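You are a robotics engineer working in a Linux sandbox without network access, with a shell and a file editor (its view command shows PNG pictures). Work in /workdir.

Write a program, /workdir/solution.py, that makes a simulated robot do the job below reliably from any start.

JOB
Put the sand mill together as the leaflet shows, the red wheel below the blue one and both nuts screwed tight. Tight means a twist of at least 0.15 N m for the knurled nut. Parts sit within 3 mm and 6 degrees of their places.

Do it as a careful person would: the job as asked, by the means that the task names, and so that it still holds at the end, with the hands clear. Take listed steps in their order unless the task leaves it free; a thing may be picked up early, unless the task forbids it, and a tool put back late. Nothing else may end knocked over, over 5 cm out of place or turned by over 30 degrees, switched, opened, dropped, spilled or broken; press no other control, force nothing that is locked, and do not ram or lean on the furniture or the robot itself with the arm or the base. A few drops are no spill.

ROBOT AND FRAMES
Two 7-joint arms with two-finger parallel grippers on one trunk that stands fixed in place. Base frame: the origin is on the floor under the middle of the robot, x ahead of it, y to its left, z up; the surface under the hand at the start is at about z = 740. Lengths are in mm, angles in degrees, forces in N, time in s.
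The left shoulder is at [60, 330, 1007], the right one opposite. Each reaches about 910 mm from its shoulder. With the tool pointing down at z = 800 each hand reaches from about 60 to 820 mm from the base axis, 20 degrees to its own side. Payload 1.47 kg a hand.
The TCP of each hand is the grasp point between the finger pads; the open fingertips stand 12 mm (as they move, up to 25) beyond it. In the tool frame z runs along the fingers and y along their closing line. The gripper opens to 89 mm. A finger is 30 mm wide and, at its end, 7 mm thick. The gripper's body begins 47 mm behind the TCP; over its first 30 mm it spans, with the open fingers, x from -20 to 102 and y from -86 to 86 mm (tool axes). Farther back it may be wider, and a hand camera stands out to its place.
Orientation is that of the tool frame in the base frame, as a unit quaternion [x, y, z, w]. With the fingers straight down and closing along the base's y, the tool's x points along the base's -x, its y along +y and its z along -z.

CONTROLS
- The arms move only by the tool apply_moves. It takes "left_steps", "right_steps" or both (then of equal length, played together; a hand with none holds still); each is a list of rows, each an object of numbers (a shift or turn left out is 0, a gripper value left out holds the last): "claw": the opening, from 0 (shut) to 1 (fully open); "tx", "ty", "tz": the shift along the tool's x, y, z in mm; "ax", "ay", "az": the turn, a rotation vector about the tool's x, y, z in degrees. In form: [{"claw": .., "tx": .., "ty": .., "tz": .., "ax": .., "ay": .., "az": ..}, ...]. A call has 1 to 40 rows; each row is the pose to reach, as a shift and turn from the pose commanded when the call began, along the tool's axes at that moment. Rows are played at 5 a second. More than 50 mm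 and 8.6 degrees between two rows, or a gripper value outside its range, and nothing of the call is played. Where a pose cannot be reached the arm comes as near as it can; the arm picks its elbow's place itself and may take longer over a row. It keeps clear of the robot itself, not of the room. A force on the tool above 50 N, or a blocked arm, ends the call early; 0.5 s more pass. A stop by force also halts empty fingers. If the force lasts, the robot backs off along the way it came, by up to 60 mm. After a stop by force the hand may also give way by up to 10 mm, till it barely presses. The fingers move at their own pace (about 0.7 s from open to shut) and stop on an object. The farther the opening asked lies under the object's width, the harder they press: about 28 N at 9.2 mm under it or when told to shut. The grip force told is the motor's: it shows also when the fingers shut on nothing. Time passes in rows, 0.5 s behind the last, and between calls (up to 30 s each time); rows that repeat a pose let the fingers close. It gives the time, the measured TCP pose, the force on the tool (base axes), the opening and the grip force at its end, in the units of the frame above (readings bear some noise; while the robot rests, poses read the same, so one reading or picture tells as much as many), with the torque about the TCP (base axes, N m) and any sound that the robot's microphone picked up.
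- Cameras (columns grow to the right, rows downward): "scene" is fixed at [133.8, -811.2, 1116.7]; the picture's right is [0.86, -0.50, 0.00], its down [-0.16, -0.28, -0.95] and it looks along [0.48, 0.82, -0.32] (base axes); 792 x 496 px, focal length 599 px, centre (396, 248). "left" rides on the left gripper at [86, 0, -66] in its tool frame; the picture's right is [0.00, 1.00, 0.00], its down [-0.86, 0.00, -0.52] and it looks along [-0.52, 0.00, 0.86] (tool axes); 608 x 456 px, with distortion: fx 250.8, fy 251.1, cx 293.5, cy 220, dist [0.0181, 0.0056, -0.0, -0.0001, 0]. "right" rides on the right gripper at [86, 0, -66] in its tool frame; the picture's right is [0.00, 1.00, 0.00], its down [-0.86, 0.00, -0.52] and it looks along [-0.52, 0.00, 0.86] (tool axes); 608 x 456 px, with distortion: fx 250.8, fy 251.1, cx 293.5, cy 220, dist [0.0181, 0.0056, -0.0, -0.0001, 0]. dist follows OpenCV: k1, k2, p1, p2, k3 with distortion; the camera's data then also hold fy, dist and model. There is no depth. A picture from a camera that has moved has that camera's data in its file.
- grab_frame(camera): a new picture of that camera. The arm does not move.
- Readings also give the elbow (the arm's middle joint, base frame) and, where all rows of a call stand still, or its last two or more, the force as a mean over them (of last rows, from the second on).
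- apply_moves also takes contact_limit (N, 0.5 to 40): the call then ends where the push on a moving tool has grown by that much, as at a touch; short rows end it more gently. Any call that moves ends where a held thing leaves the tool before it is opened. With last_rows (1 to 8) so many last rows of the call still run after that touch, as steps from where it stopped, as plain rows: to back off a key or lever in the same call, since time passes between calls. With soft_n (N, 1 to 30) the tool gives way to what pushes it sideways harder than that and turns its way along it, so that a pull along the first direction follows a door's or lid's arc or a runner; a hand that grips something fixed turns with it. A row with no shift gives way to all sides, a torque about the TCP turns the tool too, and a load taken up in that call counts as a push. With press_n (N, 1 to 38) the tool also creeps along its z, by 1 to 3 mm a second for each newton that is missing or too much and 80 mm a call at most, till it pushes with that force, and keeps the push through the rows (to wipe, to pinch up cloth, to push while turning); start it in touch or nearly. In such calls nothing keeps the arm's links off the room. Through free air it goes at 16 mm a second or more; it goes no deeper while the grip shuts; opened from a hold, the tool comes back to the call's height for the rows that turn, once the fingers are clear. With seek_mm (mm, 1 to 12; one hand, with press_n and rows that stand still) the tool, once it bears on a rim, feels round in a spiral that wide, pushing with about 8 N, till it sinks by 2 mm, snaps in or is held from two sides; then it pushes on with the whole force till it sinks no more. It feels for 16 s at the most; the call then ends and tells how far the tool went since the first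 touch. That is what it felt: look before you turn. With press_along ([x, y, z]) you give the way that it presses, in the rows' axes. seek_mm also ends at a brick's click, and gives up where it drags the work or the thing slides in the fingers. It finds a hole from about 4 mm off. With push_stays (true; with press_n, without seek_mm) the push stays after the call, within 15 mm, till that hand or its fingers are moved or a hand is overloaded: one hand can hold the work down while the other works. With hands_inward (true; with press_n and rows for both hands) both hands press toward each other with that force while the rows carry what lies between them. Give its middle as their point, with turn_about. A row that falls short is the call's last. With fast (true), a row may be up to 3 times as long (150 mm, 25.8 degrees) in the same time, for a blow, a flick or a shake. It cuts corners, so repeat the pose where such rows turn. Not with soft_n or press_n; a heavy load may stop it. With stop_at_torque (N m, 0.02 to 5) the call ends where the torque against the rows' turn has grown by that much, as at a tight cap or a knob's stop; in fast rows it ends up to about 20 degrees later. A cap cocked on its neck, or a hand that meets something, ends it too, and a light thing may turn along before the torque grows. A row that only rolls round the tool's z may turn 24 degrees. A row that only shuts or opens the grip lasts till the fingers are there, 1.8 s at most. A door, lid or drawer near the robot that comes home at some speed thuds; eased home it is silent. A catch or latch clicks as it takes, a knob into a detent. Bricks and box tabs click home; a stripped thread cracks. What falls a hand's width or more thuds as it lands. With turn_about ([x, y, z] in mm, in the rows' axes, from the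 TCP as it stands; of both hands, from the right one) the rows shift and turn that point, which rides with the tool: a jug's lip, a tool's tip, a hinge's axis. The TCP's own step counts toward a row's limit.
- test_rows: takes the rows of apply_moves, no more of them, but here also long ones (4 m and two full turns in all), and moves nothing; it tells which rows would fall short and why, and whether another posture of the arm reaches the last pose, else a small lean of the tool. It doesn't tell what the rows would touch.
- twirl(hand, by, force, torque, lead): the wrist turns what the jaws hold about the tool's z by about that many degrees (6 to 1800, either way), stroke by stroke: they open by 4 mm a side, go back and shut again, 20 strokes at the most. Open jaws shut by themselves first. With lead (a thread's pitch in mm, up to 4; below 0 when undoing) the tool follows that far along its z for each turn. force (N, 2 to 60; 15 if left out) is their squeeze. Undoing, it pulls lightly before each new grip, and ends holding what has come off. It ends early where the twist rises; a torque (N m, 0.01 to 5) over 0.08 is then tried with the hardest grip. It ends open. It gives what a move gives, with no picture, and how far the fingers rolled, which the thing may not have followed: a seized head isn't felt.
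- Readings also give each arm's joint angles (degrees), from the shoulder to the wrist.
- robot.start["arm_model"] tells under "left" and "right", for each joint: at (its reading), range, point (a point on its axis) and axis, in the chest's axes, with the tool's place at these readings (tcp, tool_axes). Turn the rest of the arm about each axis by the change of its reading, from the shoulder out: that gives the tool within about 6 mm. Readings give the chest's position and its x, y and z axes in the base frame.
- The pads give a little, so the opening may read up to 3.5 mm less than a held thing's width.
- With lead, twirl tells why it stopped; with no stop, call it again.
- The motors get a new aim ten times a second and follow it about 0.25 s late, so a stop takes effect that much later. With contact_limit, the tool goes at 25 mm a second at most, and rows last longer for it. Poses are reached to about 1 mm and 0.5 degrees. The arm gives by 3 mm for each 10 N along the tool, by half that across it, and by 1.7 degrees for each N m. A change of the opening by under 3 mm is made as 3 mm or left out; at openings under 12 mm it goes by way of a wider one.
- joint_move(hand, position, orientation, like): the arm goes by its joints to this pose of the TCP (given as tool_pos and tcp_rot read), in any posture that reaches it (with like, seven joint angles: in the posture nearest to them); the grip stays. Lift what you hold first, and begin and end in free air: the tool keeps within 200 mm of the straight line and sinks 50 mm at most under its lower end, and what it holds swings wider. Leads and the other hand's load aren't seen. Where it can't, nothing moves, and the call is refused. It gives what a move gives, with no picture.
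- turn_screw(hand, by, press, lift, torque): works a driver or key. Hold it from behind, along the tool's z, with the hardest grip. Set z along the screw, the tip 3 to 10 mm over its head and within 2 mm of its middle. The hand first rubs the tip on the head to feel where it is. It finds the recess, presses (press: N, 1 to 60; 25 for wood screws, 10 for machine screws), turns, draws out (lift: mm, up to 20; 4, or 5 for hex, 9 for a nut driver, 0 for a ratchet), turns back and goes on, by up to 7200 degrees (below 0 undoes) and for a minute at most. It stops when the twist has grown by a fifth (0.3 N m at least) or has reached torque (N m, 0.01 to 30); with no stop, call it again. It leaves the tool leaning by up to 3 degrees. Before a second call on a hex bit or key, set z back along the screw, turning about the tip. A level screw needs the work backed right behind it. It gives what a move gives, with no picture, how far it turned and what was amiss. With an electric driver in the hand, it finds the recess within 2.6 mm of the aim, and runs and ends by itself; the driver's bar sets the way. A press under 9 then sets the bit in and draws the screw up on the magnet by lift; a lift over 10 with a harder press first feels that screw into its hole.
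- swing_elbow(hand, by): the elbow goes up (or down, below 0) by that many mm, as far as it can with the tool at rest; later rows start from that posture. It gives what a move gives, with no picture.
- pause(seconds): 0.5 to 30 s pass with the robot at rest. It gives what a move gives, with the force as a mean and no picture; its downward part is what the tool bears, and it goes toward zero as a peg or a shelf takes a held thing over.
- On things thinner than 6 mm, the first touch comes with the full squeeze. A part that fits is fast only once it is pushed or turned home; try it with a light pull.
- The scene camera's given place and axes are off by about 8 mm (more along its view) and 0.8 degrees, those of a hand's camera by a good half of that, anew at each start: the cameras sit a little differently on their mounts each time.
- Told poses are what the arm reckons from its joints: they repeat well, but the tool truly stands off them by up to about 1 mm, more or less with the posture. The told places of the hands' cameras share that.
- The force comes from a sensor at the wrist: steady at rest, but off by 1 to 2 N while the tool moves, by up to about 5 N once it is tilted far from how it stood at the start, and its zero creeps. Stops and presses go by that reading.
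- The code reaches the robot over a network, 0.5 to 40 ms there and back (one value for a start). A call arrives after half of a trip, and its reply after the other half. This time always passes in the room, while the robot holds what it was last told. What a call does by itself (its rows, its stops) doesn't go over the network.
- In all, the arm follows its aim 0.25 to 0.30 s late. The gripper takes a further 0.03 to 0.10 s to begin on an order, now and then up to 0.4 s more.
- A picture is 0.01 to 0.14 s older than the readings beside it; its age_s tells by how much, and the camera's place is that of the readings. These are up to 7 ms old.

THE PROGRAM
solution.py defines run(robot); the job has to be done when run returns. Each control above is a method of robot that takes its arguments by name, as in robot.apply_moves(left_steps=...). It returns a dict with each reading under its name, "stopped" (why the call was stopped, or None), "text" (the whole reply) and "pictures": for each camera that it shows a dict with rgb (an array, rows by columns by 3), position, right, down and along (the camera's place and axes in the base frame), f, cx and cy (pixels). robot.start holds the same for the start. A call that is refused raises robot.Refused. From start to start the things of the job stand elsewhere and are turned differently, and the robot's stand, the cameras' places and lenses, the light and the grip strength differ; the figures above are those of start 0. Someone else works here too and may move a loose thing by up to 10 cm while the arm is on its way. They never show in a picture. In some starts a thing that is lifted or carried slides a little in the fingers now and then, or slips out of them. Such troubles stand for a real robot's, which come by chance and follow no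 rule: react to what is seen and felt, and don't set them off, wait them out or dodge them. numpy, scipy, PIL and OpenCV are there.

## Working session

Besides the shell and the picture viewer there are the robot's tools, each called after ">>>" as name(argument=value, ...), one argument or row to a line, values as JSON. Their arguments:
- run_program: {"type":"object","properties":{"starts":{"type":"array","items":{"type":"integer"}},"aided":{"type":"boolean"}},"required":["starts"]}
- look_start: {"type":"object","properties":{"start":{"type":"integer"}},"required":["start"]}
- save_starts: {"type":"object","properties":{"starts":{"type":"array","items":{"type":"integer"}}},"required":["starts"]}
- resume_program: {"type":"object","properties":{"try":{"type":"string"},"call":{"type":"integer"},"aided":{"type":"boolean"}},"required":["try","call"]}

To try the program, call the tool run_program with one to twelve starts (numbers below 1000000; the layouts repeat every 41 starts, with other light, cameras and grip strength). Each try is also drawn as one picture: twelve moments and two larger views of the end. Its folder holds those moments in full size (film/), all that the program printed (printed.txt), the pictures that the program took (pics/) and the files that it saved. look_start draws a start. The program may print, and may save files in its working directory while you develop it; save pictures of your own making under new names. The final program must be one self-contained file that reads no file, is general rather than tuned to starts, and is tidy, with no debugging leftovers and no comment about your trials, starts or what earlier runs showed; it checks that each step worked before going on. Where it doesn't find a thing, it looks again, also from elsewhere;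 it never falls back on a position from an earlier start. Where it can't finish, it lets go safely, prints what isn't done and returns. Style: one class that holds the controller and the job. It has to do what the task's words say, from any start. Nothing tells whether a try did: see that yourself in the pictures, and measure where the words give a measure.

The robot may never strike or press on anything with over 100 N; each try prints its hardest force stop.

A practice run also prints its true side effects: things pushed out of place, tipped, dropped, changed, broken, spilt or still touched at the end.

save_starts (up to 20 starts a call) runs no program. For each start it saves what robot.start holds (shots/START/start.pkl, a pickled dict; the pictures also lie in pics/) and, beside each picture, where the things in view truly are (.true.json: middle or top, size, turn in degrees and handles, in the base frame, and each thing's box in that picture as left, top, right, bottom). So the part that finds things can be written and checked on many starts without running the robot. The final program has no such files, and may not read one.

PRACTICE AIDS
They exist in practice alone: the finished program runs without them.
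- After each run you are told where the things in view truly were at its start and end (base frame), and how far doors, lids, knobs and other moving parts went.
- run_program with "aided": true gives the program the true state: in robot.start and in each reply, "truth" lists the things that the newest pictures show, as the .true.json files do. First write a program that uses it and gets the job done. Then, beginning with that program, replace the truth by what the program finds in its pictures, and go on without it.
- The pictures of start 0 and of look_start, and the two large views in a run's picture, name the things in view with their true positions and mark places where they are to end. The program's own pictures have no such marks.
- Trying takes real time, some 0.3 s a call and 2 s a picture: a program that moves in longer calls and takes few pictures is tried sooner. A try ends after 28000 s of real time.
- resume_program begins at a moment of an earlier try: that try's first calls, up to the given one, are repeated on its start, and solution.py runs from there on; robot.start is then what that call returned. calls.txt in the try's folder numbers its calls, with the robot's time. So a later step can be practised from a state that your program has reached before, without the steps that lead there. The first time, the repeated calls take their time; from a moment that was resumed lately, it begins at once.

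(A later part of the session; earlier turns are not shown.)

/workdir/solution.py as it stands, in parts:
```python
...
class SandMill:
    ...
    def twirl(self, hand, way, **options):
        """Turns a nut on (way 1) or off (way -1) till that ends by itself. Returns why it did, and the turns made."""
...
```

>>> run_program(
  starts=[157,158,159,160,161,162,163,164,165,166,167,168],
)

```text
start 157: the program ran to its end; ended at 831 s after 318 calls; force stops 0; side effects: none; picture: runs/037_start157/film.png
truly, at the start (base frame, mm): mill base middle [563.0, 32.0, 751.0], turned 100.0 degrees; catch tub middle [742.0, -50.0, 755.0], turned 118.0 degrees; mill side middle [692.0, 265.0, 847.0], turned -90.0 degrees; mill side middle [692.0, 195.0, 847.0], turned -90.0 degrees; paddle wheel middle [695.0, 353.0, 768.0], turned -43.0 degrees; paddle wheel middle [802.0, 282.0, 768.0], turned -85.0 degrees; mill bridge middle [623.0, -218.0, 763.0], turned -85.0 degrees; mill funnel middle [654.0, -401.0, 759.0], turned 79.0 degrees; mill sieve middle [485.0, -401.0, 750.0], turned -106.0 degrees; knurled nut middle [733.0, -204.0, 746.0], turned -112.0 degrees; knurled nut middle [451.0, -143.0, 746.0], turned 27.0 degrees
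truly, at the end (base frame, mm): mill base middle [559.0, 33.0, 751.0], turned 100.0 degrees; catch tub middle [568.0, 36.0, 772.0], turned 10.0 degrees; mill side middle [552.0, 74.0, 848.0], turned 100.0 degrees; mill side middle [567.0, -7.0, 848.0], turned 100.0 degrees; paddle wheel middle [588.0, 39.0, 824.0], turned 100.0 degrees; paddle wheel middle [546.0, 30.0, 884.0], turned -80.0 degrees; mill bridge middle [542.0, 31.0, 932.0], turned 101.0 degrees; mill funnel middle [557.0, 33.0, 954.0], turned -171.0 degrees; mill sieve middle [557.0, 34.0, 986.0], turned -79.0 degrees; knurled nut middle [516.0, 67.0, 943.0], turned -33.0 degrees; knurled nut middle [531.0, -13.0, 943.0], turned -105.0 degrees
The sand mill is built, and both nuts are tight.

start 158: the program ran to its end; ended at 754 s after 273 calls; force stops 0; side effects: none; picture: runs/037_start158/film.png
truly, at the start (base frame, mm): mill base middle [571.0, -1.0, 751.0], turned 79.0 degrees; catch tub middle [368.0, -35.0, 755.0], turned -74.0 degrees; mill side middle [592.0, 215.0, 847.0], turned -90.0 degrees; mill side middle [592.0, 145.0, 847.0], turned -90.0 degrees; paddle wheel middle [370.0, 110.0, 771.0], turned -117.0 degrees; paddle wheel middle [537.0, 293.0, 768.0], turned -169.0 degrees; mill bridge middle [514.0, -251.0, 763.0], turned -90.0 degrees; mill funnel middle [659.0, -229.0, 771.0], turned -85.0 degrees; mill sieve middle [630.0, -420.0, 750.0], turned -102.0 degrees; knurled nut middle [554.0, -128.0, 746.0], turned -70.0 degrees; knurled nut middle [438.0, -212.0, 746.0], turned 81.0 degrees
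truly, at the end (base frame, mm): mill base middle [568.0, 2.0, 751.0], turned 79.0 degrees; catch tub middle [577.0, 1.0, 772.0], turned -11.0 degrees; mill side middle [576.0, 43.0, 847.0], turned 79.0 degrees; mill side middle [561.0, -38.0, 847.0], turned 79.0 degrees; paddle wheel middle [597.0, -3.0, 824.0], turned 79.0 degrees; paddle wheel middle [555.0, 4.0, 884.0], turned 79.0 degrees; mill bridge middle [551.0, 6.0, 932.0], turned 79.0 degrees; mill funnel middle [566.0, 3.0, 954.0], turned -87.0 degrees; mill sieve middle [567.0, 3.0, 986.0], turned -20.0 degrees; knurled nut middle [540.0, 50.0, 943.0], turned -136.0 degrees; knurled nut middle [525.0, -32.0, 943.0], turned -56.0 degrees
The sand mill is built, and both nuts are tight.

start 159: the program ran to its end; ended at 882 s after 336 calls; force stops 0; side effects: none; picture: runs/037_start159/film.png
truly, at the start (base frame, mm): mill base middle [637.0, -63.0, 751.0], turned -4.0 degrees; catch tub middle [783.0, -402.0, 755.0], turned 41.0 degrees; mill side middle [642.0, 215.0, 847.0], turned -90.0 degrees; mill side middle [642.0, 145.0, 847.0], turned -90.0 degrees; paddle wheel middle [515.0, 110.0, 768.0], turned -8.0 degrees; paddle wheel middle [420.0, -14.0, 768.0], turned -46.0 degrees; mill bridge middle [570.0, -298.0, 763.0], turned -81.0 degrees; mill funnel middle [679.0, -240.0, 771.0], turned 12.0 degrees; mill sieve middle [403.0, -250.0, 750.0], turned 104.0 degrees; knurled nut middle [853.0, -250.0, 746.0], turned 68.0 degrees; knurled nut middle [629.0, -480.0, 746.0], turned 85.0 degrees
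truly, at the end (base frame, mm): mill base middle [577.0, -48.0, 751.0], turned -4.0 degrees; catch tub middle [576.0, -58.0, 772.0], turned -4.0 degrees; mill side middle [618.0, -52.0, 848.0], turned -4.0 degrees; mill side middle [536.0, -47.0, 848.0], turned -4.0 degrees; paddle wheel middle [576.0, -78.0, 824.0], turned 176.0 degrees; paddle wheel middle [578.0, -36.0, 884.0], turned -4.0 degrees; mill bridge middle [579.0, -31.0, 932.0], turned -4.0 degrees; mill funnel middle [577.0, -46.0, 954.0], turned 65.0 degrees; mill sieve middle [577.0, -46.0, 986.0], turned 99.0 degrees
Setback: the tub isn't between the pads
The sand mill is built, and both nuts are tight.

start 160: the program ran to its end; ended at 771 s after 290 calls; force stops 0; side effects: none; picture: runs/037_start160/film.png
truly, at the start (base frame, mm): mill base middle [604.0, 20.0, 751.0], turned 155.0 degrees; catch tub middle [775.0, -309.0, 755.0], turned 56.0 degrees; mill side middle [642.0, 265.0, 847.0], turned -90.0 degrees; mill side middle [642.0, 195.0, 847.0], turned -90.0 degrees; paddle wheel middle [540.0, 357.0, 768.0], turned 28.0 degrees; paddle wheel middle [511.0, 240.0, 779.0], turned -90.0 degrees; mill bridge middle [570.0, -210.0, 763.0], turned -87.0 degrees; mill funnel middle [716.0, -197.0, 771.0], turned 150.0 degrees; mill sieve middle [442.0, -117.0, 750.0], turned -27.0 degrees; knurled nut middle [451.0, -212.0, 746.0], turned 155.0 degrees; knurled nut middle [642.0, -165.0, 746.0], turned -121.0 degrees
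truly, at the end (base frame, mm): mill base middle [604.0, 21.0, 751.0], turned 151.0 degrees; catch tub middle [609.0, 30.0, 772.0], turned 61.0 degrees; mill side middle [568.0, 42.0, 847.0], turned 151.0 degrees; mill side middle [641.0, 2.0, 847.0], turned 151.0 degrees; paddle wheel middle [619.0, 47.0, 824.0], turned -28.0 degrees; paddle wheel middle [598.0, 10.0, 884.0], turned -29.0 degrees; mill bridge middle [596.0, 7.0, 932.0], turned 151.0 degrees; mill funnel middle [603.0, 19.0, 954.0], turned 77.0 degrees; mill sieve middle [603.0, 20.0, 986.0], turned -133.0 degrees; knurled nut middle [551.0, 10.0, 943.0], turned 167.0 degrees; knurled nut middle [623.0, -30.0, 943.0], turned 2.0 degrees
The sand mill is built, and both nuts are tight.

start 161: the program ran to its end; ended at 896 s after 357 calls; force stops 0; side effects: none; picture: runs/037_start161/film.png
truly, at the start (base frame, mm): mill base middle [345.0, 94.0, 751.0], turned -102.0 degrees; catch tub middle [512.0, -440.0, 755.0], turned 21.0 degrees; mill side middle [542.0, 265.0, 847.0], turned -90.0 degrees; mill side middle [542.0, 195.0, 847.0], turned -90.0 degrees; paddle wheel middle [537.0, 102.0, 768.0], turned 30.0 degrees; paddle wheel middle [331.0, -89.0, 768.0], turned -134.0 degrees; mill bridge middle [461.0, -205.0, 763.0], turned -88.0 degrees; mill funnel middle [543.0, -75.0, 771.0], turned 38.0 degrees; mill sieve middle [356.0, -244.0, 750.0], turned 179.0 degrees; knurled nut middle [564.0, 9.0, 746.0], turned -18.0 degrees; knurled nut middle [291.0, -273.0, 746.0], turned -125.0 degrees; leaflet middle [826.0, -90.0, 873.0], turned -102.0 degrees
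truly, at the end (base frame, mm): mill base middle [348.0, 94.0, 751.0], turned -102.0 degrees; catch tub middle [338.0, 97.0, 772.0], turned 78.0 degrees; mill side middle [339.0, 54.0, 848.0], turned -102.0 degrees; mill side middle [355.0, 135.0, 847.0], turned -102.0 degrees; paddle wheel middle [318.0, 100.0, 824.0], turned -102.0 degrees; paddle wheel middle [360.0, 92.0, 884.0], turned 79.0 degrees; mill bridge middle [364.0, 91.0, 932.0], turned -102.0 degrees; mill funnel middle [349.0, 94.0, 954.0], turned 36.0 degrees; mill sieve middle [349.0, 94.0, 986.0], turned 163.0 degrees; knurled nut middle [374.0, 47.0, 943.0], turned -17.0 degrees; knurled nut middle [391.0, 127.0, 943.0], turned 166.0 degrees
Setback: the red wheel isn't between the pads
Setback: the mill isn't where it was
The sand mill is built, and both nuts are tight.

start 162: the program ran to its end; ended at 899 s after 339 calls; force stops 0; side effects: none; picture: runs/037_start162/film.png
truly, at the start (base frame, mm): mill base middle [701.0, 13.0, 751.0], turned 1.0 degrees; catch tub middle [471.0, -153.0, 755.0], turned -92.0 degrees; mill side middle [692.0, 215.0, 847.0], turned -90.0 degrees; mill side middle [692.0, 145.0, 847.0], turned -90.0 degrees; paddle wheel middle [454.0, -19.0, 768.0], turned -121.0 degrees; paddle wheel middle [620.0, 292.0, 768.0], turned -108.0 degrees; mill bridge middle [623.0, -308.0, 761.0], turned -86.0 degrees; mill funnel middle [513.0, -341.0, 771.0], turned 112.0 degrees; mill sieve middle [574.0, -145.0, 750.0], turned 41.0 degrees; knurled nut middle [522.0, -440.0, 746.0], turned 76.0 degrees; knurled nut middle [685.0, -352.0, 746.0], turned -172.0 degrees
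truly, at the end (base frame, mm): mill base middle [573.0, 4.0, 751.0], turned -38.0 degrees; catch tub middle [567.0, -4.0, 772.0], turned -128.0 degrees; mill side middle [606.0, -22.0, 847.0], turned -38.0 degrees; mill side middle [540.0, 28.0, 847.0], turned -38.0 degrees; paddle wheel middle [556.0, -21.0, 824.0], turned -38.0 degrees; paddle wheel middle [582.0, 13.0, 884.0], turned -38.0 degrees; mill bridge middle [584.0, 16.0, 932.0], turned -38.0 degrees; mill funnel middle [575.0, 4.0, 954.0], turned -160.0 degrees; mill sieve middle [575.0, 5.0, 986.0], turned 46.0 degrees; knurled nut middle [563.0, 57.0, 943.0], turned -48.0 degrees; knurled nut middle [628.0, 6.0, 943.0], turned 108.0 degrees
Setback: the bridge has slipped out of the fingers
Setback: the mill isn't where it was
The sand mill is built, and both nuts are tight.

start 163: the program ran to its end; ended at 847 s after 317 calls; force stops 0; side effects: none; picture: runs/037_start163/film.png
truly, at the start (base frame, mm): mill base middle [648.0, 22.0, 751.0], turned -41.0 degrees; catch tub middle [498.0, -168.0, 755.0], turned 3.0 degrees; mill side middle [692.0, 315.0, 847.0], turned -90.0 degrees; mill side middle [692.0, 245.0, 847.0], turned -90.0 degrees; paddle wheel middle [461.0, 182.0, 768.0], turned -32.0 degrees; paddle wheel middle [561.0, 290.0, 779.0], turned -90.0 degrees; mill bridge middle [613.0, -159.0, 763.0], turned -89.0 degrees; mill funnel middle [769.0, -327.0, 771.0], turned 9.0 degrees; mill sieve middle [480.0, 43.0, 750.0], turned -65.0 degrees; knurled nut middle [496.0, -47.0, 746.0], turned -125.0 degrees; knurled nut middle [791.0, 8.0, 746.0], turned 28.0 degrees
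truly, at the end (base frame, mm): mill base middle [596.0, 92.0, 751.0], turned -40.0 degrees; catch tub middle [590.0, 85.0, 772.0], turned 50.0 degrees; mill side middle [627.0, 65.0, 848.0], turned -40.0 degrees; mill side middle [564.0, 118.0, 848.0], turned -40.0 degrees; paddle wheel middle [577.0, 69.0, 824.0], turned 140.0 degrees; paddle wheel middle [605.0, 102.0, 884.0], turned -40.0 degrees; mill bridge middle [608.0, 105.0, 932.0], turned -40.0 degrees; mill funnel middle [598.0, 93.0, 954.0], turned 58.0 degrees; mill sieve middle [598.0, 94.0, 986.0], turned -56.0 degrees; knurled nut middle [651.0, 93.0, 943.0], turned -130.0 degrees; knurled nut middle [588.0, 146.0, 943.0], turned -170.0 degrees
The sand mill is built, and both nuts are tight.

start 164: the program ran to its end; ended at 1032 s after 422 calls; force stops 0; side effects: none; picture: runs/037_start164/film.png
truly, at the start (base frame, mm): mill base middle [633.0, 14.0, 751.0], turned 100.0 degrees; catch tub middle [426.0, -205.0, 755.0], turned 44.0 degrees; mill side middle [642.0, 265.0, 847.0], turned -90.0 degrees; mill side middle [642.0, 195.0, 847.0], turned -90.0 degrees; paddle wheel middle [419.0, 118.0, 768.0], turned 110.0 degrees; paddle wheel middle [410.0, -47.0, 768.0], turned -1.0 degrees; mill bridge middle [568.0, -206.0, 763.0], turned -86.0 degrees; mill funnel middle [609.0, -341.0, 777.0], turned -64.0 degrees; mill sieve middle [468.0, -296.0, 750.0], turned -69.0 degrees; knurled nut middle [760.0, -19.0, 746.0], turned 10.0 degrees; knurled nut middle [449.0, -418.0, 746.0], turned 125.0 degrees
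truly, at the end (base frame, mm): mill base middle [592.0, 21.0, 751.0], turned 82.0 degrees; catch tub middle [602.0, 20.0, 772.0], turned -7.0 degrees; mill side middle [599.0, 62.0, 848.0], turned 83.0 degrees; mill side middle [588.0, -20.0, 848.0], turned 83.0 degrees; paddle wheel middle [622.0, 18.0, 824.0], turned 82.0 degrees; paddle wheel middle [580.0, 23.0, 884.0], turned 82.0 degrees; mill bridge middle [576.0, 23.0, 932.0], turned 82.0 degrees; mill funnel middle [591.0, 21.0, 954.0], turned 83.0 degrees; mill sieve middle [592.0, 20.0, 986.0], turned 79.0 degrees; knurled nut middle [563.0, 66.0, 943.0], turned 153.0 degrees; knurled nut middle [551.0, -15.0, 943.0], turned 133.0 degrees
Setback: the bridge has slipped out of the fingers
Setback: the nut 2 has slipped out of the fingers
Setback: the funnel has slipped out of the fingers
The sand mill is built, and both nuts are tight.

start 165: the program ran to its end; ended at 803 s after 300 calls; force stops 0; side effects: none; picture: runs/037_start165/film.png
truly, at the start (base frame, mm): mill base middle [583.0, 3.0, 751.0], turned -178.0 degrees; catch tub middle [567.0, -401.0, 755.0], turned -67.0 degrees; mill side middle [692.0, 315.0, 847.0], turned -90.0 degrees; mill side middle [692.0, 245.0, 847.0], turned -90.0 degrees; paddle wheel middle [430.0, 313.0, 768.0], turned 94.0 degrees; paddle wheel middle [594.0, 393.0, 768.0], turned 75.0 degrees; mill bridge middle [613.0, -150.0, 763.0], turned -89.0 degrees; mill funnel middle [671.0, -326.0, 759.0], turned -10.0 degrees; mill sieve middle [481.0, -191.0, 750.0], turned 38.0 degrees; knurled nut middle [692.0, 122.0, 746.0], turned -178.0 degrees; knurled nut middle [757.0, 8.0, 746.0], turned 97.0 degrees
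truly, at the end (base frame, mm): mill base middle [580.0, 6.0, 751.0], turned -178.0 degrees; catch tub middle [579.0, 17.0, 772.0], turned -88.0 degrees; mill side middle [539.0, 5.0, 848.0], turned -178.0 degrees; mill side middle [621.0, 9.0, 847.0], turned -178.0 degrees; paddle wheel middle [578.0, 36.0, 824.0], turned -178.0 degrees; paddle wheel middle [581.0, -6.0, 884.0], turned -177.0 degrees; mill bridge middle [580.0, -10.0, 932.0], turned -178.0 degrees; mill funnel middle [580.0, 5.0, 954.0], turned 28.0 degrees; mill sieve middle [580.0, 4.0, 986.0], turned 50.0 degrees; knurled nut middle [622.0, -28.0, 943.0], turned -5.0 degrees; knurled nut middle [540.0, -31.0, 943.0], turned 175.0 degrees
The sand mill is built, and both nuts are tight.

start 166: the program ran to its end; ended at 871 s after 339 calls; force stops 0; side effects: none; picture: runs/037_start166/film.png
truly, at the start (base frame, mm): mill base middle [719.0, 15.0, 751.0], turned -85.0 degrees; catch tub middle [507.0, -330.0, 755.0], turned 2.0 degrees; mill side middle [692.0, 265.0, 847.0], turned -90.0 degrees; mill side middle [692.0, 195.0, 847.0], turned -90.0 degrees; paddle wheel middle [499.0, 327.0, 768.0], turned -38.0 degrees; paddle wheel middle [561.0, 100.0, 768.0], turned -99.0 degrees; mill bridge middle [622.0, -247.0, 763.0], turned -86.0 degrees; mill funnel middle [759.0, -222.0, 771.0], turned 83.0 degrees; mill sieve middle [751.0, -375.0, 750.0], turned 143.0 degrees; knurled nut middle [548.0, -30.0, 746.0], turned -152.0 degrees; knurled nut middle [469.0, -75.0, 746.0], turned 152.0 degrees
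truly, at the end (base frame, mm): mill base middle [586.0, -23.0, 751.0], turned -83.0 degrees; catch tub middle [576.0, -24.0, 772.0], turned 7.0 degrees; mill side middle [590.0, -63.0, 847.0], turned -83.0 degrees; mill side middle [580.0, 18.0, 847.0], turned -83.0 degrees; paddle wheel middle [556.0, -27.0, 824.0], turned -83.0 degrees; paddle wheel middle [598.0, -21.0, 884.0], turned 97.0 degrees; mill bridge middle [603.0, -21.0, 932.0], turned -83.0 degrees; mill funnel middle [589.0, -23.0, 954.0], turned 137.0 degrees; mill sieve middle [589.0, -23.0, 986.0], turned 147.0 degrees; knurled nut middle [616.0, 23.0, 943.0], turned 90.0 degrees; knurled nut middle [626.0, -59.0, 943.0], turned -115.0 degrees
The sand mill is built, and both nuts are tight.

start 167: the program ran to its end; ended at 766 s after 301 calls; force stops 0; side effects: none; picture: runs/037_start167/film.png
truly, at the start (base frame, mm): mill base middle [631.0, 122.0, 751.0], turned 3.0 degrees; catch tub middle [497.0, -95.0, 755.0], turned -52.0 degrees; mill side middle [692.0, 365.0, 847.0], turned -90.0 degrees; mill side middle [692.0, 295.0, 847.0], turned -90.0 degrees; paddle wheel middle [463.0, 107.0, 768.0], turned -176.0 degrees; paddle wheel middle [690.0, 452.0, 768.0], turned -95.0 degrees; mill bridge middle [626.0, -139.0, 763.0], turned -84.0 degrees; mill funnel middle [746.0, -94.0, 771.0], turned -43.0 degrees; mill sieve middle [691.0, -259.0, 750.0], turned 57.0 degrees; knurled nut middle [577.0, -6.0, 746.0], turned -153.0 degrees; knurled nut middle [792.0, 27.0, 746.0], turned -151.0 degrees
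truly, at the end (base frame, mm): mill base middle [625.0, 124.0, 751.0], turned 2.0 degrees; catch tub middle [625.0, 114.0, 772.0], turned 2.0 degrees; mill side middle [666.0, 125.0, 848.0], turned 2.0 degrees; mill side middle [584.0, 122.0, 848.0], turned 2.0 degrees; paddle wheel middle [626.0, 94.0, 824.0], turned -177.0 degrees; paddle wheel middle [624.0, 137.0, 884.0], turned -177.0 degrees; mill bridge middle [625.0, 142.0, 932.0], turned 2.0 degrees; mill funnel middle [625.0, 126.0, 954.0], turned -23.0 degrees; mill sieve middle [625.0, 126.0, 987.0], turned 119.0 degrees; knurled nut middle [582.0, 158.0, 944.0], turned -104.0 degrees; knurled nut middle [665.0, 162.0, 944.0], turned 160.0 degrees
The sand mill is built, and both nuts are tight.

start 168: the program ran to its end; ended at 785 s after 280 calls; force stops 0; side effects: none; picture: runs/037_start168/film.png
truly, at the start (base frame, mm): mill base middle [496.0, 90.0, 751.0], turned -59.0 degrees; catch tub middle [366.0, -78.0, 755.0], turned 63.0 degrees; mill side middle [542.0, 365.0, 847.0], turned -90.0 degrees; mill side middle [542.0, 295.0, 847.0], turned -90.0 degrees; paddle wheel middle [311.0, 225.0, 768.0], turned -140.0 degrees; paddle wheel middle [412.0, 448.0, 768.0], turned -142.0 degrees; mill bridge middle [470.0, -110.0, 763.0], turned -87.0 degrees; mill funnel middle [595.0, -91.0, 771.0], turned 80.0 degrees; mill sieve middle [314.0, 95.0, 750.0], turned 24.0 degrees; knurled nut middle [641.0, 71.0, 746.0], turned -24.0 degrees; knurled nut middle [540.0, -297.0, 746.0], turned 157.0 degrees; leaflet middle [783.0, 24.0, 873.0], turned -89.0 degrees
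truly, at the end (base frame, mm): mill base middle [492.0, 91.0, 751.0], turned -61.0 degrees; mill side middle [512.0, 55.0, 847.0], turned -61.0 degrees; mill side middle [471.0, 127.0, 847.0], turned -60.0 degrees; paddle wheel middle [465.0, 76.0, 824.0], turned 119.0 degrees; paddle wheel middle [503.0, 97.0, 884.0], turned -61.0 degrees; mill bridge middle [507.0, 99.0, 932.0], turned -60.0 degrees; mill funnel middle [493.0, 92.0, 954.0], turned -27.0 degrees; mill sieve middle [494.0, 91.0, 986.0], turned 164.0 degrees; knurled nut middle [503.0, 145.0, 943.0], turned 127.0 degrees; knurled nut middle [543.0, 73.0, 943.0], turned 73.0 degrees
The sand mill is built, and both nuts are tight.
```

```bash
cd /workdir && grep -n -i twirl runs/037_start162/calls.txt | cut -c1-400; echo; grep -n -i twirl runs/037_start164/calls.txt | cut -c1-400; echo; sed -n 1,12p runs/037_start162/calls.txt | cut -c1-300; ls runs/037_start162 runs/037_start162/film
```

```text
222:222 464.2 s twirl
223:223 524.1 s twirl
224:224 556.8 s twirl
282:282 720.3 s twirl
283:283 780.3 s twirl
284:284 813.4 s twirl

251:251 493.3 s twirl
252:252 553.8 s twirl
253:253 589.1 s twirl
332:332 796.8 s twirl
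333:333 857.6 s twirl
334:334 881.5 s twirl

1 1.6 s apply_moves
2 7.2 s joint_move
3 8.0 s apply_moves
4 13.3 s joint_move
5 15.2 s joint_move
6 15.2 s grab_frame
7 17.0 s joint_move
8 17.0 s grab_frame
9 18.9 s joint_move
10 18.9 s grab_frame
11 25.3 s joint_move
12 25.4 s grab_frame
runs/037_start162:
calls.txt
film
film.png
pics
printed.txt
solution.py

runs/037_start162/film:
00_0s.png
01_25s.png
02_75s.png
03_101s.png
04_132s.png
05_173s.png
06_229s.png
07_287s.png
08_361s.png
09_557s.png
10_720s.png
11_899s.png
```

View /workdir/runs/037_start162/film.png

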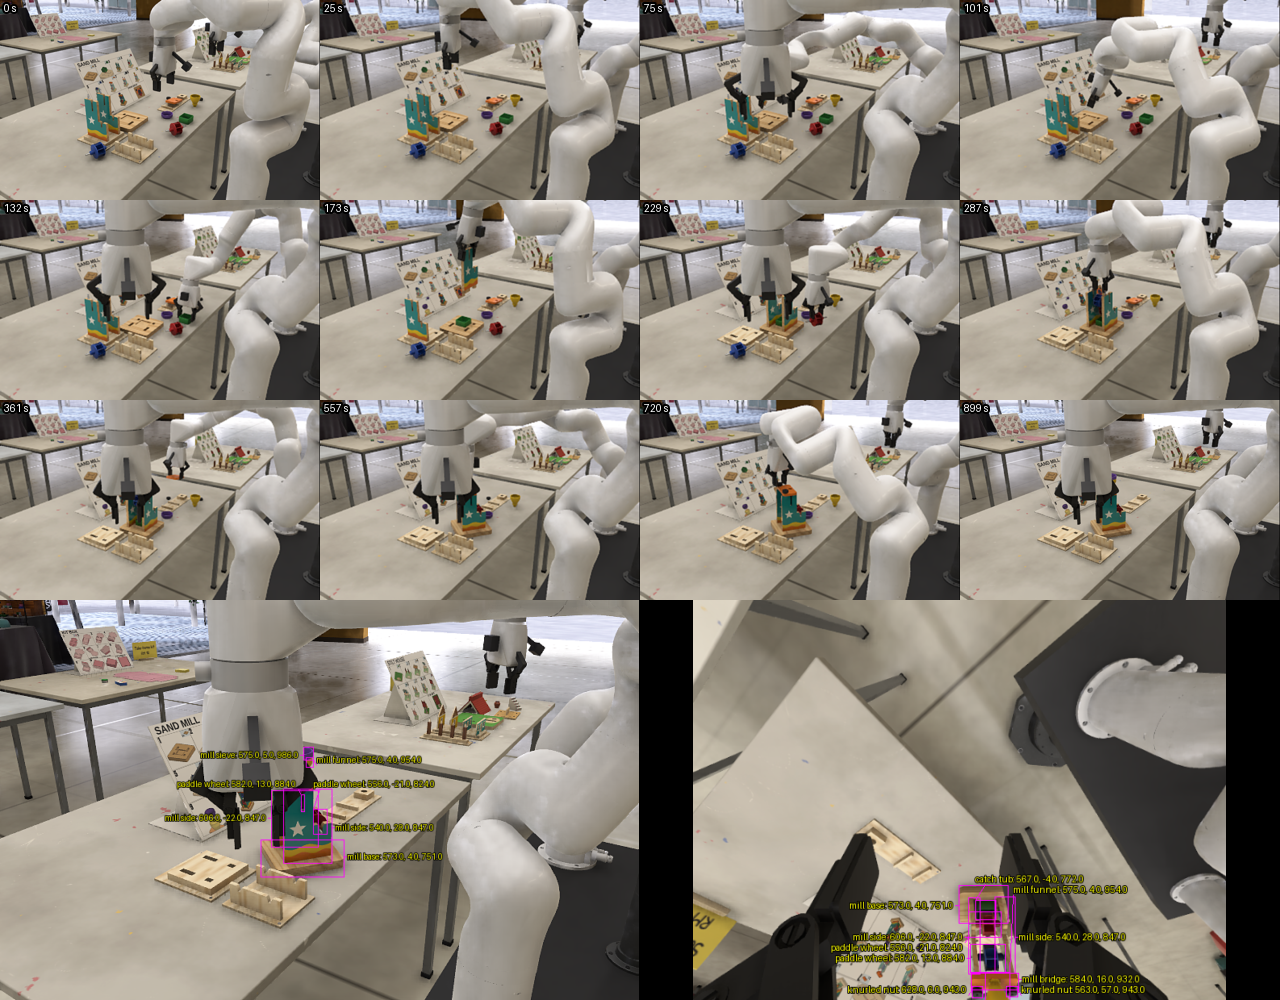

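```bash
cd /workdir && cp solution.py dev/final_037.py && cat > dev/x_tw1.py <<'EOF'
import numpy as np


def run(robot):
    s = robot.start
    hand = min(("left", "right"), key=lambda h: s[h + "_tool_pos"][2])
    print(hand, s[hand + "_tool_pos"], s[hand + "_tcp_rot"], s["text"][:600])

    def show(tag, r):
        g = robot.grab_frame(camera="scene")
        t = g.get("truth")
        print(tag, r.get("fingers rolled"), r.get("strokes"), r["stopped"], r["time_s"], r[hand + "_ft_torque"], r[hand + "_ft_force"], r[hand + "_grip_width"])
        items = t if isinstance(t, list) else t.get("things", t)
        for it in items:
            if "base" in str(it.get("name")) or "nut" in str(it.get("name")):
                print("    ", {k: v for k, v in it.items() if k != "box"})

    show("start", s)
    r = robot.twirl(hand=hand, by=1800, lead=1.0, force=15, torque=0.08)
    show("soft", r)
    r = robot.twirl(hand=hand, by=1800, lead=1.0, force=15, torque=0.25)
    show("hard", r)
    r = robot.apply_moves(**{hand + "_steps": [{"claw": 0.0}, {}, {}]})
    show("shut", r)
    for k in range(8):
        r = robot.apply_moves(**{hand + "_steps": [{"az": 1.0}, {"az": 2.0}, {"az": 2.0}]})
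        print("step", k, r[hand + "_ft_torque"], r[hand + "_ft_force"])
    show("end", r)
EOF
cp dev/x_tw1.py solution.py; cat shots/0/pics/*scene*.true.json | head -c 900
```

```text
{"time_s": 0.0, "things": [{"name": "mill base", "centre": [633.0, 14.0, 751.0], "size": [150.0, 155.0, 22.0], "yaw": 100.0, "tilt": 0, "foot_top_z": [740.0, 762.0], "box": [359, 239, 478, 291]}, {"name": "catch tub", "centre": [426.0, -205.0, 755.0], "size": [54.0, 54.0, 30.0], "yaw": 44.0, "tilt": 0, "foot_top_z": [740.0, 770.0], "box": [341, 321, 394, 364]}, {"name": "mill side", "centre": [642.0, 265.0, 847.0], "size": [12.0, 107.0, 201.0], "yaw": -90.0, "tilt": 0, "foot_top_z": [747.0, 948.0], "box": [332, 129, 381, 226]}, {"name": "mill side", "centre": [642.0, 195.0, 847.0], "size": [12.0, 107.0, 201.0], "yaw": -90.0, "tilt": 0, "foot_top_z": [747.0, 948.0], "box": [346, 134, 399, 235]}, {"name": "paddle wheel", "centre": [419.0, 118.0, 768.0], "size": [104.0, 56.0, 56.0], "yaw": 110.0, "tilt": 6, "foot_top_z": [737.0, 798.0], "box": [259, 241, 300, 277]}, {"name": "paddle wheel",
```

>>> resume_program(
  try="037_start162",
  call=223,
  aided=true,
)

```text
start 162: the program ran to its end; ended at 568 s after 16 calls; force stops 0; side effects: mill nut0 is still touched; picture: runs/038_start162/film.png
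truly, at the start (base frame, mm): mill base middle [701.0, 13.0, 751.0], turned 1.0 degrees; catch tub middle [471.0, -153.0, 755.0], turned -92.0 degrees; mill side middle [692.0, 215.0, 847.0], turned -90.0 degrees; mill side middle [692.0, 145.0, 847.0], turned -90.0 degrees; paddle wheel middle [454.0, -19.0, 768.0], turned -121.0 degrees; paddle wheel middle [620.0, 292.0, 768.0], turned -108.0 degrees; mill bridge middle [623.0, -308.0, 761.0], turned -86.0 degrees; mill funnel middle [513.0, -341.0, 771.0], turned 112.0 degrees; mill sieve middle [574.0, -145.0, 750.0], turned 41.0 degrees; knurled nut middle [522.0, -440.0, 746.0], turned 76.0 degrees; knurled nut middle [685.0, -352.0, 746.0], turned -172.0 degrees
truly, at the end (base frame, mm): mill base middle [605.0, 23.0, 751.0], turned 0.0 degrees; catch tub middle [605.0, 13.0, 772.0], turned -90.0 degrees; mill side middle [646.0, 22.0, 848.0], turned 1.0 degrees; mill side middle [563.0, 22.0, 848.0], turned 0.0 degrees; paddle wheel middle [606.0, -7.0, 824.0], turned 0.0 degrees; paddle wheel middle [603.0, 35.0, 884.0], turned 0.0 degrees; mill bridge middle [603.0, 40.0, 933.0], turned 0.0 degrees; mill funnel middle [513.0, -341.0, 771.0], turned 112.0 degrees; mill sieve middle [574.0, -145.0, 750.0], turned 41.0 degrees; knurled nut middle [561.0, 58.0, 944.0], turned -9.0 degrees; knurled nut middle [685.0, -352.0, 746.0], turned -172.0 degrees; leaflet middle [908.0, -146.0, 873.0], turned -91.0 degrees
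 'yaw': -172.0, 'tilt': 0, 'foot_top_z': [740.0, 753.0]}
soft 40.0 2 the twist at the wrist rose to the torque asked for 545.6 [-0.03, -0.07, 0.01] [-0.4, 0.3, 0.0] 38.5
     {'name': 'mill base', 'centre': [606.0, 23.0, 751.0], 'size': [150.0, 155.0, 22.0], 'yaw': 1.0, 'tilt': 0, 'foot_top_z': [740.0, 762.0]}
     {'name': 'knurled nut', 'centre': [563.0, 58.0, 943.0], 'size': [26.0, 26.0, 13.0], 'yaw': 18.0, 'tilt': 0, 'foot_top_z': [937.0, 950.0]}
     {'name': 'knurled nut', 'centre': [685.0, -352.0, 746.0], 'size': [26.0, 26.0, 13.0], 'yaw': -172.0, 'tilt': 0, 'foot_top_z': [740.0, 753.0]}
hard 10.0 2 the twist at the wrist rose to the torque asked for 557.3 [0.0, -0.13, 0.0] [-0.8, 0.1, 0.4] 38.5
     {'name': 'mill base', 'centre': [606.0, 23.0, 751.0], 'size': [150.0, 155.0, 22.0], 'yaw': 1.0, 'tilt': 0, 'foot_top_z': [740.0, 762.0]}
     {'name': 'knurled nut', 'centre': [563.0, 58.0, 943.0], 'size': [26.0, 26.0, 13.0], 'yaw': 0.0, 'tilt': 0, 'foot_top_z': [937.0, 950.0]}
     {'name': 'knurled nut', 'centre': [685.0, -352.0, 746.0], 'size': [26.0, 26.0, 13.0], 'yaw': -172.0, 'tilt': 0, 'foot_top_z': [740.0, 753.0]}
shut None None None 558.7 [0.06, -0.11, 0.0] [-0.4, -0.7, 0.0] 25.3
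     {'name': 'mill base', 'centre': [606.0, 23.0, 751.0], 'size': [150.0, 155.0, 22.0], 'yaw': 1.0, 'tilt': 0, 'foot_top_z': [740.0, 762.0]}
     {'name': 'knurled nut', 'centre': [562.0, 59.0, 944.0], 'size': [26.0, 26.0, 13.0], 'yaw': 0.0, 'tilt': 1, 'foot_top_z': [937.0, 950.0]}
     {'name': 'knurled nut', 'centre': [685.0, -352.0, 746.0], 'size': [26.0, 26.0, 13.0], 'yaw': -172.0, 'tilt': 0, 'foot_top_z': [740.0, 753.0]}
step 0 [0.0, -0.07, 0.25] [0.2, -0.1, 0.2]
step 1 [-0.02, -0.07, 0.28] [-0.1, -0.1, -0.2]
step 2 [-0.02, -0.08, 0.29] [-0.1, 0.0, -0.2]
step 3 [0.03, -0.07, 0.3] [0.0, -0.3, -0.1]
step 4 [0.0, -0.04, 0.32] [0.0, -0.1, 0.3]
step 5 [-0.01, -0.08, 0.33] [0.0, -0.1, 0.1]
step 6 [0.02, -0.05, 0.33] [0.4, 0.4, 0.0]
step 7 [-0.03, -0.05, 0.25] [0.2, -0.1, -0.2]
end None None None 567.8 [-0.03, -0.05, 0.25] [0.2, -0.1, -0.2] 25.5
     {'name': 'mill base', 'centre': [605.0, 23.0, 751.0], 'size': [150.0, 155.0, 22.0], 'yaw': 0.0, 'tilt': 0, 'foot_top_z': [740.0, 762.0]}
     {'name': 'knurled nut', 'centre': [561.0, 58.0, 944.0], 'size': [26.0, 26.0, 13.0], 'yaw': -9.0, 'tilt': 1, 'foot_top_z': [937.0, 950.0]}
     {'name': 'knurled nut', 'centre': [685.0, -352.0, 746.0], 'size': [26.0, 26.0, 13.0], 'yaw': -172.0, 'tilt': 0, 'foot_top_z': [740.0, 753.0]}
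```

```bash
cd /workdir && cat > dev/x_tw.py <<'EOF'
PLAN = [(15, 0.25)]


def run(robot):
    s = robot.start
    hand = min(("left", "right"), key=lambda h: s[h + "_tool_pos"][2])

    def show(tag, r):
        t = robot.grab_frame(camera="scene").get("truth")
        items = t if isinstance(t, list) else t.get("things", t)
        print(tag, r.get("fingers rolled"), r.get("strokes"), r["stopped"], r["time_s"],
              [(it["name"][:9], it["yaw"]) for it in items if "base" in it["name"] or ("nut" in it["name"] and it["centre"][2] > 900)])

    show("start", s)
    for force, torque in PLAN:
        for _ in range(3):
            r = robot.twirl(hand=hand, by=1800, lead=1.0, force=force, torque=torque)
            show(f"{force} {torque}", r)
            if r["stopped"]:
                break
    r = robot.apply_moves(**{hand + "_steps": [{"claw": 0.0}, {}, {}]})
    out = []
    for k in range(6):
        r = robot.apply_moves(**{hand + "_steps": [{"az": 1.0}, {"az": 2.0}, {"az": 2.0}]})
        out.append(r[hand + "_ft_torque"][2])
    print(out)
    show("end", r)
EOF
cp dev/x_tw.py solution.py
```

```text
(no output)
```

>>> resume_program(
  try="037_start162",
  call=223,
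  aided=true,
)

```text
start 162: the program ran to its end; ended at 566 s after 11 calls; force stops 0; side effects: mill nut0 is still touched; picture: runs/039_start162/film.png
truly, at the start (base frame, mm): mill base middle [701.0, 13.0, 751.0], turned 1.0 degrees; catch tub middle [471.0, -153.0, 755.0], turned -92.0 degrees; mill side middle [692.0, 215.0, 847.0], turned -90.0 degrees; mill side middle [692.0, 145.0, 847.0], turned -90.0 degrees; paddle wheel middle [454.0, -19.0, 768.0], turned -121.0 degrees; paddle wheel middle [620.0, 292.0, 768.0], turned -108.0 degrees; mill bridge middle [623.0, -308.0, 761.0], turned -86.0 degrees; mill funnel middle [513.0, -341.0, 771.0], turned 112.0 degrees; mill sieve middle [574.0, -145.0, 750.0], turned 41.0 degrees; knurled nut middle [522.0, -440.0, 746.0], turned 76.0 degrees; knurled nut middle [685.0, -352.0, 746.0], turned -172.0 degrees
truly, at the end (base frame, mm): mill base middle [546.0, 2.0, 751.0], turned -66.0 degrees; catch tub middle [537.0, -1.0, 772.0], turned -156.0 degrees; mill side middle [562.0, -36.0, 848.0], turned -66.0 degrees; mill side middle [528.0, 41.0, 848.0], turned -66.0 degrees; paddle wheel middle [518.0, -10.0, 824.0], turned -66.0 degrees; paddle wheel middle [557.0, 9.0, 884.0], turned -66.0 degrees; mill bridge middle [561.0, 11.0, 933.0], turned -67.0 degrees; mill funnel middle [513.0, -341.0, 771.0], turned 112.0 degrees; mill sieve middle [574.0, -145.0, 750.0], turned 41.0 degrees; knurled nut middle [561.0, 57.0, 944.0], turned -73.0 degrees; knurled nut middle [685.0, -352.0, 746.0], turned -172.0 degrees; leaflet middle [908.0, -146.0, 873.0], turned -91.0 degrees
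start 900.0 6 None 524.1 [('mill base', 1.0), ('knurled n', 68.0)]
15 0.25 183.0 4 the twist at the wrist rose to the torque asked for 557.4 [('mill base', -66.0), ('knurled n', -65.0)]
[0.24, 0.25, 0.26, 0.32, 0.32, 0.35]
end None None None 565.7 [('mill base', -66.0), ('knurled n', -73.0)]
```

```bash
cd /workdir && cat > dev/x_tw2.py <<'EOF'
def run(robot):
    s = robot.start
    hand = min(("left", "right"), key=lambda h: s[h + "_tool_pos"][2])
    cam = "scene"

    def yaws():
        t = robot.grab_frame(camera=cam).get("truth")
        items = t if isinstance(t, list) else t.get("things", t)
        base = [it["yaw"] for it in items if "base" in it["name"]]
        nut = [it["yaw"] for it in items if "nut" in it["name"] and it["centre"][2] > 900]
        return (base + [999])[0], (nut + [999])[0]

    def twirl(torque, force=15):
        for _ in range(3):
            r = robot.twirl(hand=hand, by=1800, lead=1.0, force=force, torque=torque)
            if r["stopped"]:
                break
        return r

    def move(rows, **o):
        return robot.apply_moves(**{hand + "_steps": rows}, **o)

    def manual():
        r = twirl(0.08)
        q7 = r[hand + "_joint angles"][6]
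        zero = r[hand + "_ft_torque"][2]
        move([{"claw": 0.0}, {}])
        out = []
        for k in range(15):
            r = move([{"az": 1.5}, {"az": 3.0}])
            out.append(round(r[hand + "_ft_torque"][2] - zero, 2))
            if out[-1] > 0.21:
                break
        print("      q7", q7, "->", r[hand + "_joint angles"][6], out, r[hand + "_finger_force"])
        return move([{"claw": 0.43}, {}])

    variants = {"one 0.2": lambda: twirl(0.2), "two 0.2": lambda: [twirl(0.08), twirl(0.2)][1], "manual": manual}
    for trial in range(4):
        for name, f in variants.items():
            b0, n0 = yaws()
            r = f()
            b1, n1 = yaws()
            print(name, "mill turned", b1 - b0, "nut on mill", (n1 - b1 + 180) % 360 - 180, r.get("fingers rolled"), r.get("strokes"), r["stopped"])
            robot.twirl(hand=hand, by=-(70 + 23 * trial), lead=-1.0, force=40)
EOF
cp dev/x_tw2.py solution.py
```

```text
(no output)
```

>>> resume_program(
  try="037_start162",
  call=223,
  aided=true,
)

```text
start 162: the program ran to its end; ended at 1036 s after 75 calls; force stops 0; side effects: none; picture: runs/040_start162/film.png
truly, at the start (base frame, mm): mill base middle [701.0, 13.0, 751.0], turned 1.0 degrees; catch tub middle [471.0, -153.0, 755.0], turned -92.0 degrees; mill side middle [692.0, 215.0, 847.0], turned -90.0 degrees; mill side middle [692.0, 145.0, 847.0], turned -90.0 degrees; paddle wheel middle [454.0, -19.0, 768.0], turned -121.0 degrees; paddle wheel middle [620.0, 292.0, 768.0], turned -108.0 degrees; mill bridge middle [623.0, -308.0, 761.0], turned -86.0 degrees; mill funnel middle [513.0, -341.0, 771.0], turned 112.0 degrees; mill sieve middle [574.0, -145.0, 750.0], turned 41.0 degrees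; knurled nut middle [522.0, -440.0, 746.0], turned 76.0 degrees; knurled nut middle [685.0, -352.0, 746.0], turned -172.0 degrees
truly, at the end (base frame, mm): mill base middle [608.0, 25.0, 751.0], turned 4.0 degrees; catch tub middle [608.0, 15.0, 772.0], turned -86.0 degrees; mill side middle [650.0, 27.0, 848.0], turned 5.0 degrees; mill side middle [566.0, 20.0, 848.0], turned 5.0 degrees; paddle wheel middle [609.0, -5.0, 824.0], turned 5.0 degrees; paddle wheel middle [606.0, 37.0, 884.0], turned 5.0 degrees; mill bridge middle [607.0, 42.0, 932.0], turned 5.0 degrees; mill funnel middle [513.0, -341.0, 771.0], turned 112.0 degrees; mill sieve middle [574.0, -145.0, 750.0], turned 41.0 degrees; knurled nut middle [563.0, 57.0, 944.0], turned 151.0 degrees; knurled nut middle [685.0, -352.0, 746.0], turned -172.0 degrees; leaflet middle [908.0, -146.0, 873.0], turned -91.0 degrees
one 0.2 mill turned 0.0 nut on mill 5.0 41.0 2 the twist at the wrist rose to the torque asked for
two 0.2 mill turned 0.0 nut on mill 5.0 10.0 2 the twist at the wrist rose to the torque asked for
      q7 -135.4 -> -124.7 [0.12, 0.18, 0.19, 0.22] 27.3
manual mill turned 0.0 nut on mill 7.0 None None None
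one 0.2 mill turned 0.0 nut on mill -6.0 63.0 3 the twist at the wrist rose to the torque asked for
two 0.2 mill turned 0.0 nut on mill 7.0 2.0 2 the twist at the wrist rose to the torque asked for
      q7 -75.5 -> -64.4 [0.18, 0.2, 0.2, 0.23] 27.7
manual mill turned 0.0 nut on mill 4.0 None None None
one 0.2 mill turned 0.0 nut on mill 0.0 86.0 3 the twist at the wrist rose to the torque asked for
two 0.2 mill turned 0.0 nut on mill 5.0 1.0 2 the twist at the wrist rose to the torque asked for
      q7 -76.8 -> -65.8 [0.15, 0.17, 0.21, 0.22] 28.2
manual mill turned 0.0 nut on mill 5.0 None None None
one 0.2 mill turned 3.0 nut on mill -4.0 112.0 3 the twist at the wrist rose to the torque asked for
two 0.2 mill turned 0.0 nut on mill 6.0 2.0 2 the twist at the wrist rose to the torque asked for
      q7 -24.3 -> -15.9 [0.14, 0.17, 0.22] 28.2
manual mill turned 0.0 nut on mill 9.0 None None None
```

```bash
cd /workdir && python3 - <<'EOF'
s = open('dev/x_tw2.py').read()
s = s.replace('''variants = {"one 0.2": lambda: twirl(0.2), "two 0.2": lambda: [twirl(0.08), twirl(0.2)][1], "manual": manual}
    for trial in range(4):''', '''variants = {"two 0.22": lambda: [twirl(0.08), twirl(0.22)][1], "two 0.25": lambda: [twirl(0.08), twirl(0.25)][1]}
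    for trial in range(7):''').replace(', r.get("strokes"), r["stopped"])', ', r.get("strokes"), (r["stopped"] or "")[-9:])')
s += '''    r = twirl(0.08)
    zero = r[hand + "_ft_torque"][2]
    move([{"claw": 0.0}, {}])
    for k in range(8):
        r = move([{"az": 1.5}, {"az": 3.0}])
        b, n = yaws()
        print(round(r[hand + "_ft_torque"][2] - zero, 2), b, (n - b + 180) % 360 - 180, end=" | ")
'''
open('dev/x_tw3.py', 'w').write(s)
EOF
cp dev/x_tw3.py solution.py; grep -n twirl runs/036_start155/calls.txt
```

```text
236:236 483.9 s twirl
237:237 546.2 s twirl
238:238 570.8 s twirl
274:274 697.7 s twirl
275:275 757.7 s twirl
276:276 781.5 s twirl
```

>>> resume_program(
  try="037_start162",
  call=223,
  aided=true,
)

```text
start 162: the program ran to its end; ended at 1111 s after 88 calls; force stops 0; side effects: none; picture: runs/041_start162/film.png
truly, at the start (base frame, mm): mill base middle [701.0, 13.0, 751.0], turned 1.0 degrees; catch tub middle [471.0, -153.0, 755.0], turned -92.0 degrees; mill side middle [692.0, 215.0, 847.0], turned -90.0 degrees; mill side middle [692.0, 145.0, 847.0], turned -90.0 degrees; paddle wheel middle [454.0, -19.0, 768.0], turned -121.0 degrees; paddle wheel middle [620.0, 292.0, 768.0], turned -108.0 degrees; mill bridge middle [623.0, -308.0, 761.0], turned -86.0 degrees; mill funnel middle [513.0, -341.0, 771.0], turned 112.0 degrees; mill sieve middle [574.0, -145.0, 750.0], turned 41.0 degrees; knurled nut middle [522.0, -440.0, 746.0], turned 76.0 degrees; knurled nut middle [685.0, -352.0, 746.0], turned -172.0 degrees
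truly, at the end (base frame, mm): mill base middle [604.0, 25.0, 751.0], turned 3.0 degrees; catch tub middle [604.0, 15.0, 772.0], turned -87.0 degrees; mill side middle [646.0, 26.0, 847.0], turned 3.0 degrees; mill side middle [563.0, 22.0, 847.0], turned 3.0 degrees; paddle wheel middle [606.0, -6.0, 824.0], turned 3.0 degrees; paddle wheel middle [604.0, 37.0, 884.0], turned 2.0 degrees; mill bridge middle [603.0, 41.0, 932.0], turned 2.0 degrees; mill funnel middle [513.0, -341.0, 771.0], turned 112.0 degrees; mill sieve middle [574.0, -145.0, 750.0], turned 41.0 degrees; knurled nut middle [561.0, 59.0, 944.0], turned -169.0 degrees; knurled nut middle [685.0, -352.0, 746.0], turned -172.0 degrees; leaflet middle [908.0, -146.0, 873.0], turned -91.0 degrees
two 0.22 mill turned 0.0 nut on mill 2.0 11.0 2 asked for
two 0.25 mill turned 0.0 nut on mill -7.0 17.0 2 asked for
two 0.22 mill turned 0.0 nut on mill 3.0 10.0 2 asked for
two 0.25 mill turned 0.0 nut on mill 2.0 2.0 2 asked for
two 0.22 mill turned 0.0 nut on mill 4.0 1.0 2 asked for
two 0.25 mill turned 0.0 nut on mill 2.0 2.0 2 asked for
two 0.22 mill turned 2.0 nut on mill 3.0 1.0 2 asked for
two 0.25 mill turned 0.0 nut on mill 1.0 10.0 2 asked for
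two 0.22 mill turned 0.0 nut on mill 3.0 10.0 2 asked for
two 0.25 mill turned 0.0 nut on mill -1.0 10.0 2 asked for
two 0.22 mill turned 0.0 nut on mill 3.0 11.0 2 asked for
two 0.25 mill turned 0.0 nut on mill -172.0 0.0 0 d nothing
two 0.22 mill turned 0.0 nut on mill -172.0 0.0 0 d nothing
two 0.25 mill turned 0.0 nut on mill -172.0 0.0 0 d nothing
0.0 3.0 -172.0 | 0.0 3.0 -172.0 | 0.0 3.0 -172.0 | 0.0 3.0 -172.0 | 0.0 3.0 -172.0 | 0.0 3.0 -172.0 | 0.0 3.0 -172.0 | 0.0 3.0 -172.0 |
```

>>> resume_program(
  try="036_start155",
  call=237,
  aided=true,
)

```text
start 155: the program ran to its end; ended at 1209 s after 88 calls; force stops 0; side effects: none; picture: runs/042_start155/film.png
truly, at the start (base frame, mm): mill base middle [521.0, 60.0, 751.0], turned 92.0 degrees; catch tub middle [681.0, -89.0, 755.0], turned -155.0 degrees; mill side middle [642.0, 365.0, 847.0], turned -90.0 degrees; mill side middle [642.0, 295.0, 847.0], turned -90.0 degrees; paddle wheel middle [411.0, 216.0, 768.0], turned 78.0 degrees; paddle wheel middle [585.0, 466.0, 768.0], turned 17.0 degrees; mill bridge middle [568.0, -146.0, 763.0], turned -83.0 degrees; mill funnel middle [746.0, -235.0, 771.0], turned 123.0 degrees; mill sieve middle [451.0, -268.0, 750.0], turned 66.0 degrees; knurled nut middle [713.0, 5.0, 746.0], turned -51.0 degrees; knurled nut middle [603.0, -360.0, 746.0], turned 43.0 degrees
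truly, at the end (base frame, mm): mill base middle [512.0, 69.0, 751.0], turned 97.0 degrees; catch tub middle [522.0, 70.0, 772.0], turned -173.0 degrees; mill side middle [508.0, 110.0, 847.0], turned 97.0 degrees; mill side middle [518.0, 28.0, 847.0], turned 97.0 degrees; paddle wheel middle [542.0, 72.0, 824.0], turned 97.0 degrees; paddle wheel middle [499.0, 68.0, 884.0], turned 97.0 degrees; mill bridge middle [496.0, 67.0, 932.0], turned 97.0 degrees; mill funnel middle [746.0, -235.0, 771.0], turned 123.0 degrees; mill sieve middle [451.0, -268.0, 750.0], turned 66.0 degrees; knurled nut middle [482.0, 24.0, 944.0], turned -52.0 degrees; knurled nut middle [603.0, -360.0, 746.0], turned 43.0 degrees; leaflet middle [886.0, 110.0, 873.0], turned -89.0 degrees
two 0.22 mill turned 0.0 nut on mill -8.0 27.0 2 asked for
two 0.25 mill turned 0.0 nut on mill 1.0 10.0 2 asked for
two 0.22 mill turned 0.0 nut on mill 5.0 1.0 2 asked for
two 0.25 mill turned 0.0 nut on mill 1.0 9.0 2 asked for
two 0.22 mill turned 0.0 nut on mill 5.0 10.0 2 asked for
two 0.25 mill turned 0.0 nut on mill 0.0 9.0 2 asked for
two 0.22 mill turned 0.0 nut on mill 3.0 1.0 2 asked for
two 0.25 mill turned 0.0 nut on mill 0.0 10.0 2 asked for
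two 0.22 mill turned 0.0 nut on mill 4.0 1.0 2 asked for
two 0.25 mill turned 0.0 nut on mill 0.0 10.0 2 asked for
two 0.22 mill turned 0.0 nut on mill 3.0 1.0 2 asked for
two 0.25 mill turned 0.0 nut on mill 0.0 10.0 2 asked for
two 0.22 mill turned 0.0 nut on mill 3.0 1.0 2 asked for
two 0.25 mill turned 0.0 nut on mill -149.0 0.0 0 d nothing
-0.01 97.0 -149.0 | 0.0 97.0 -149.0 | 0.0 97.0 -149.0 | -0.01 97.0 -149.0 | -0.01 97.0 -149.0 | 0.0 97.0 -149.0 | 0.0 97.0 -149.0 | 0.0 97.0 -149.0 |
```

```bash
cd /workdir && cat > dev/x_tw4.py <<'EOF'
def run(robot):
    s = robot.start
    hand = min(("left", "right"), key=lambda h: s[h + "_tool_pos"][2])

    def show(r):
        t = robot.grab_frame(camera="scene").get("truth")
        items = t if isinstance(t, list) else t.get("things", t)
        print(r.get("fingers rolled"), r.get("strokes"), r["stopped"], r[hand + "_tool_pos"], r[hand + "_grip_width"],
              [(it["centre"], it["yaw"]) for it in items if "base" in it["name"] or ("nut" in it["name"] and it["centre"][2] > 900)])
        print("     ", [l for l in r["text"].splitlines() if ":" not in l or l.split(":")[0][:4] not in ("left", "righ", "time", "ches")])

    show(s)
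    for _ in range(5):
        r = robot.twirl(hand=hand, by=-1800, lead=-1.0, force=40)
        show(r)
        if r["stopped"]:
            break
    show(robot.apply_moves(**{hand + "_steps": [{"claw": 0.17}, {}]}))
    show(robot.apply_moves(**{hand + "_steps": [{"tz": -10}, {"tz": -20}]}))
EOF
cp dev/x_tw4.py solution.py
```

```text
(no output)
```

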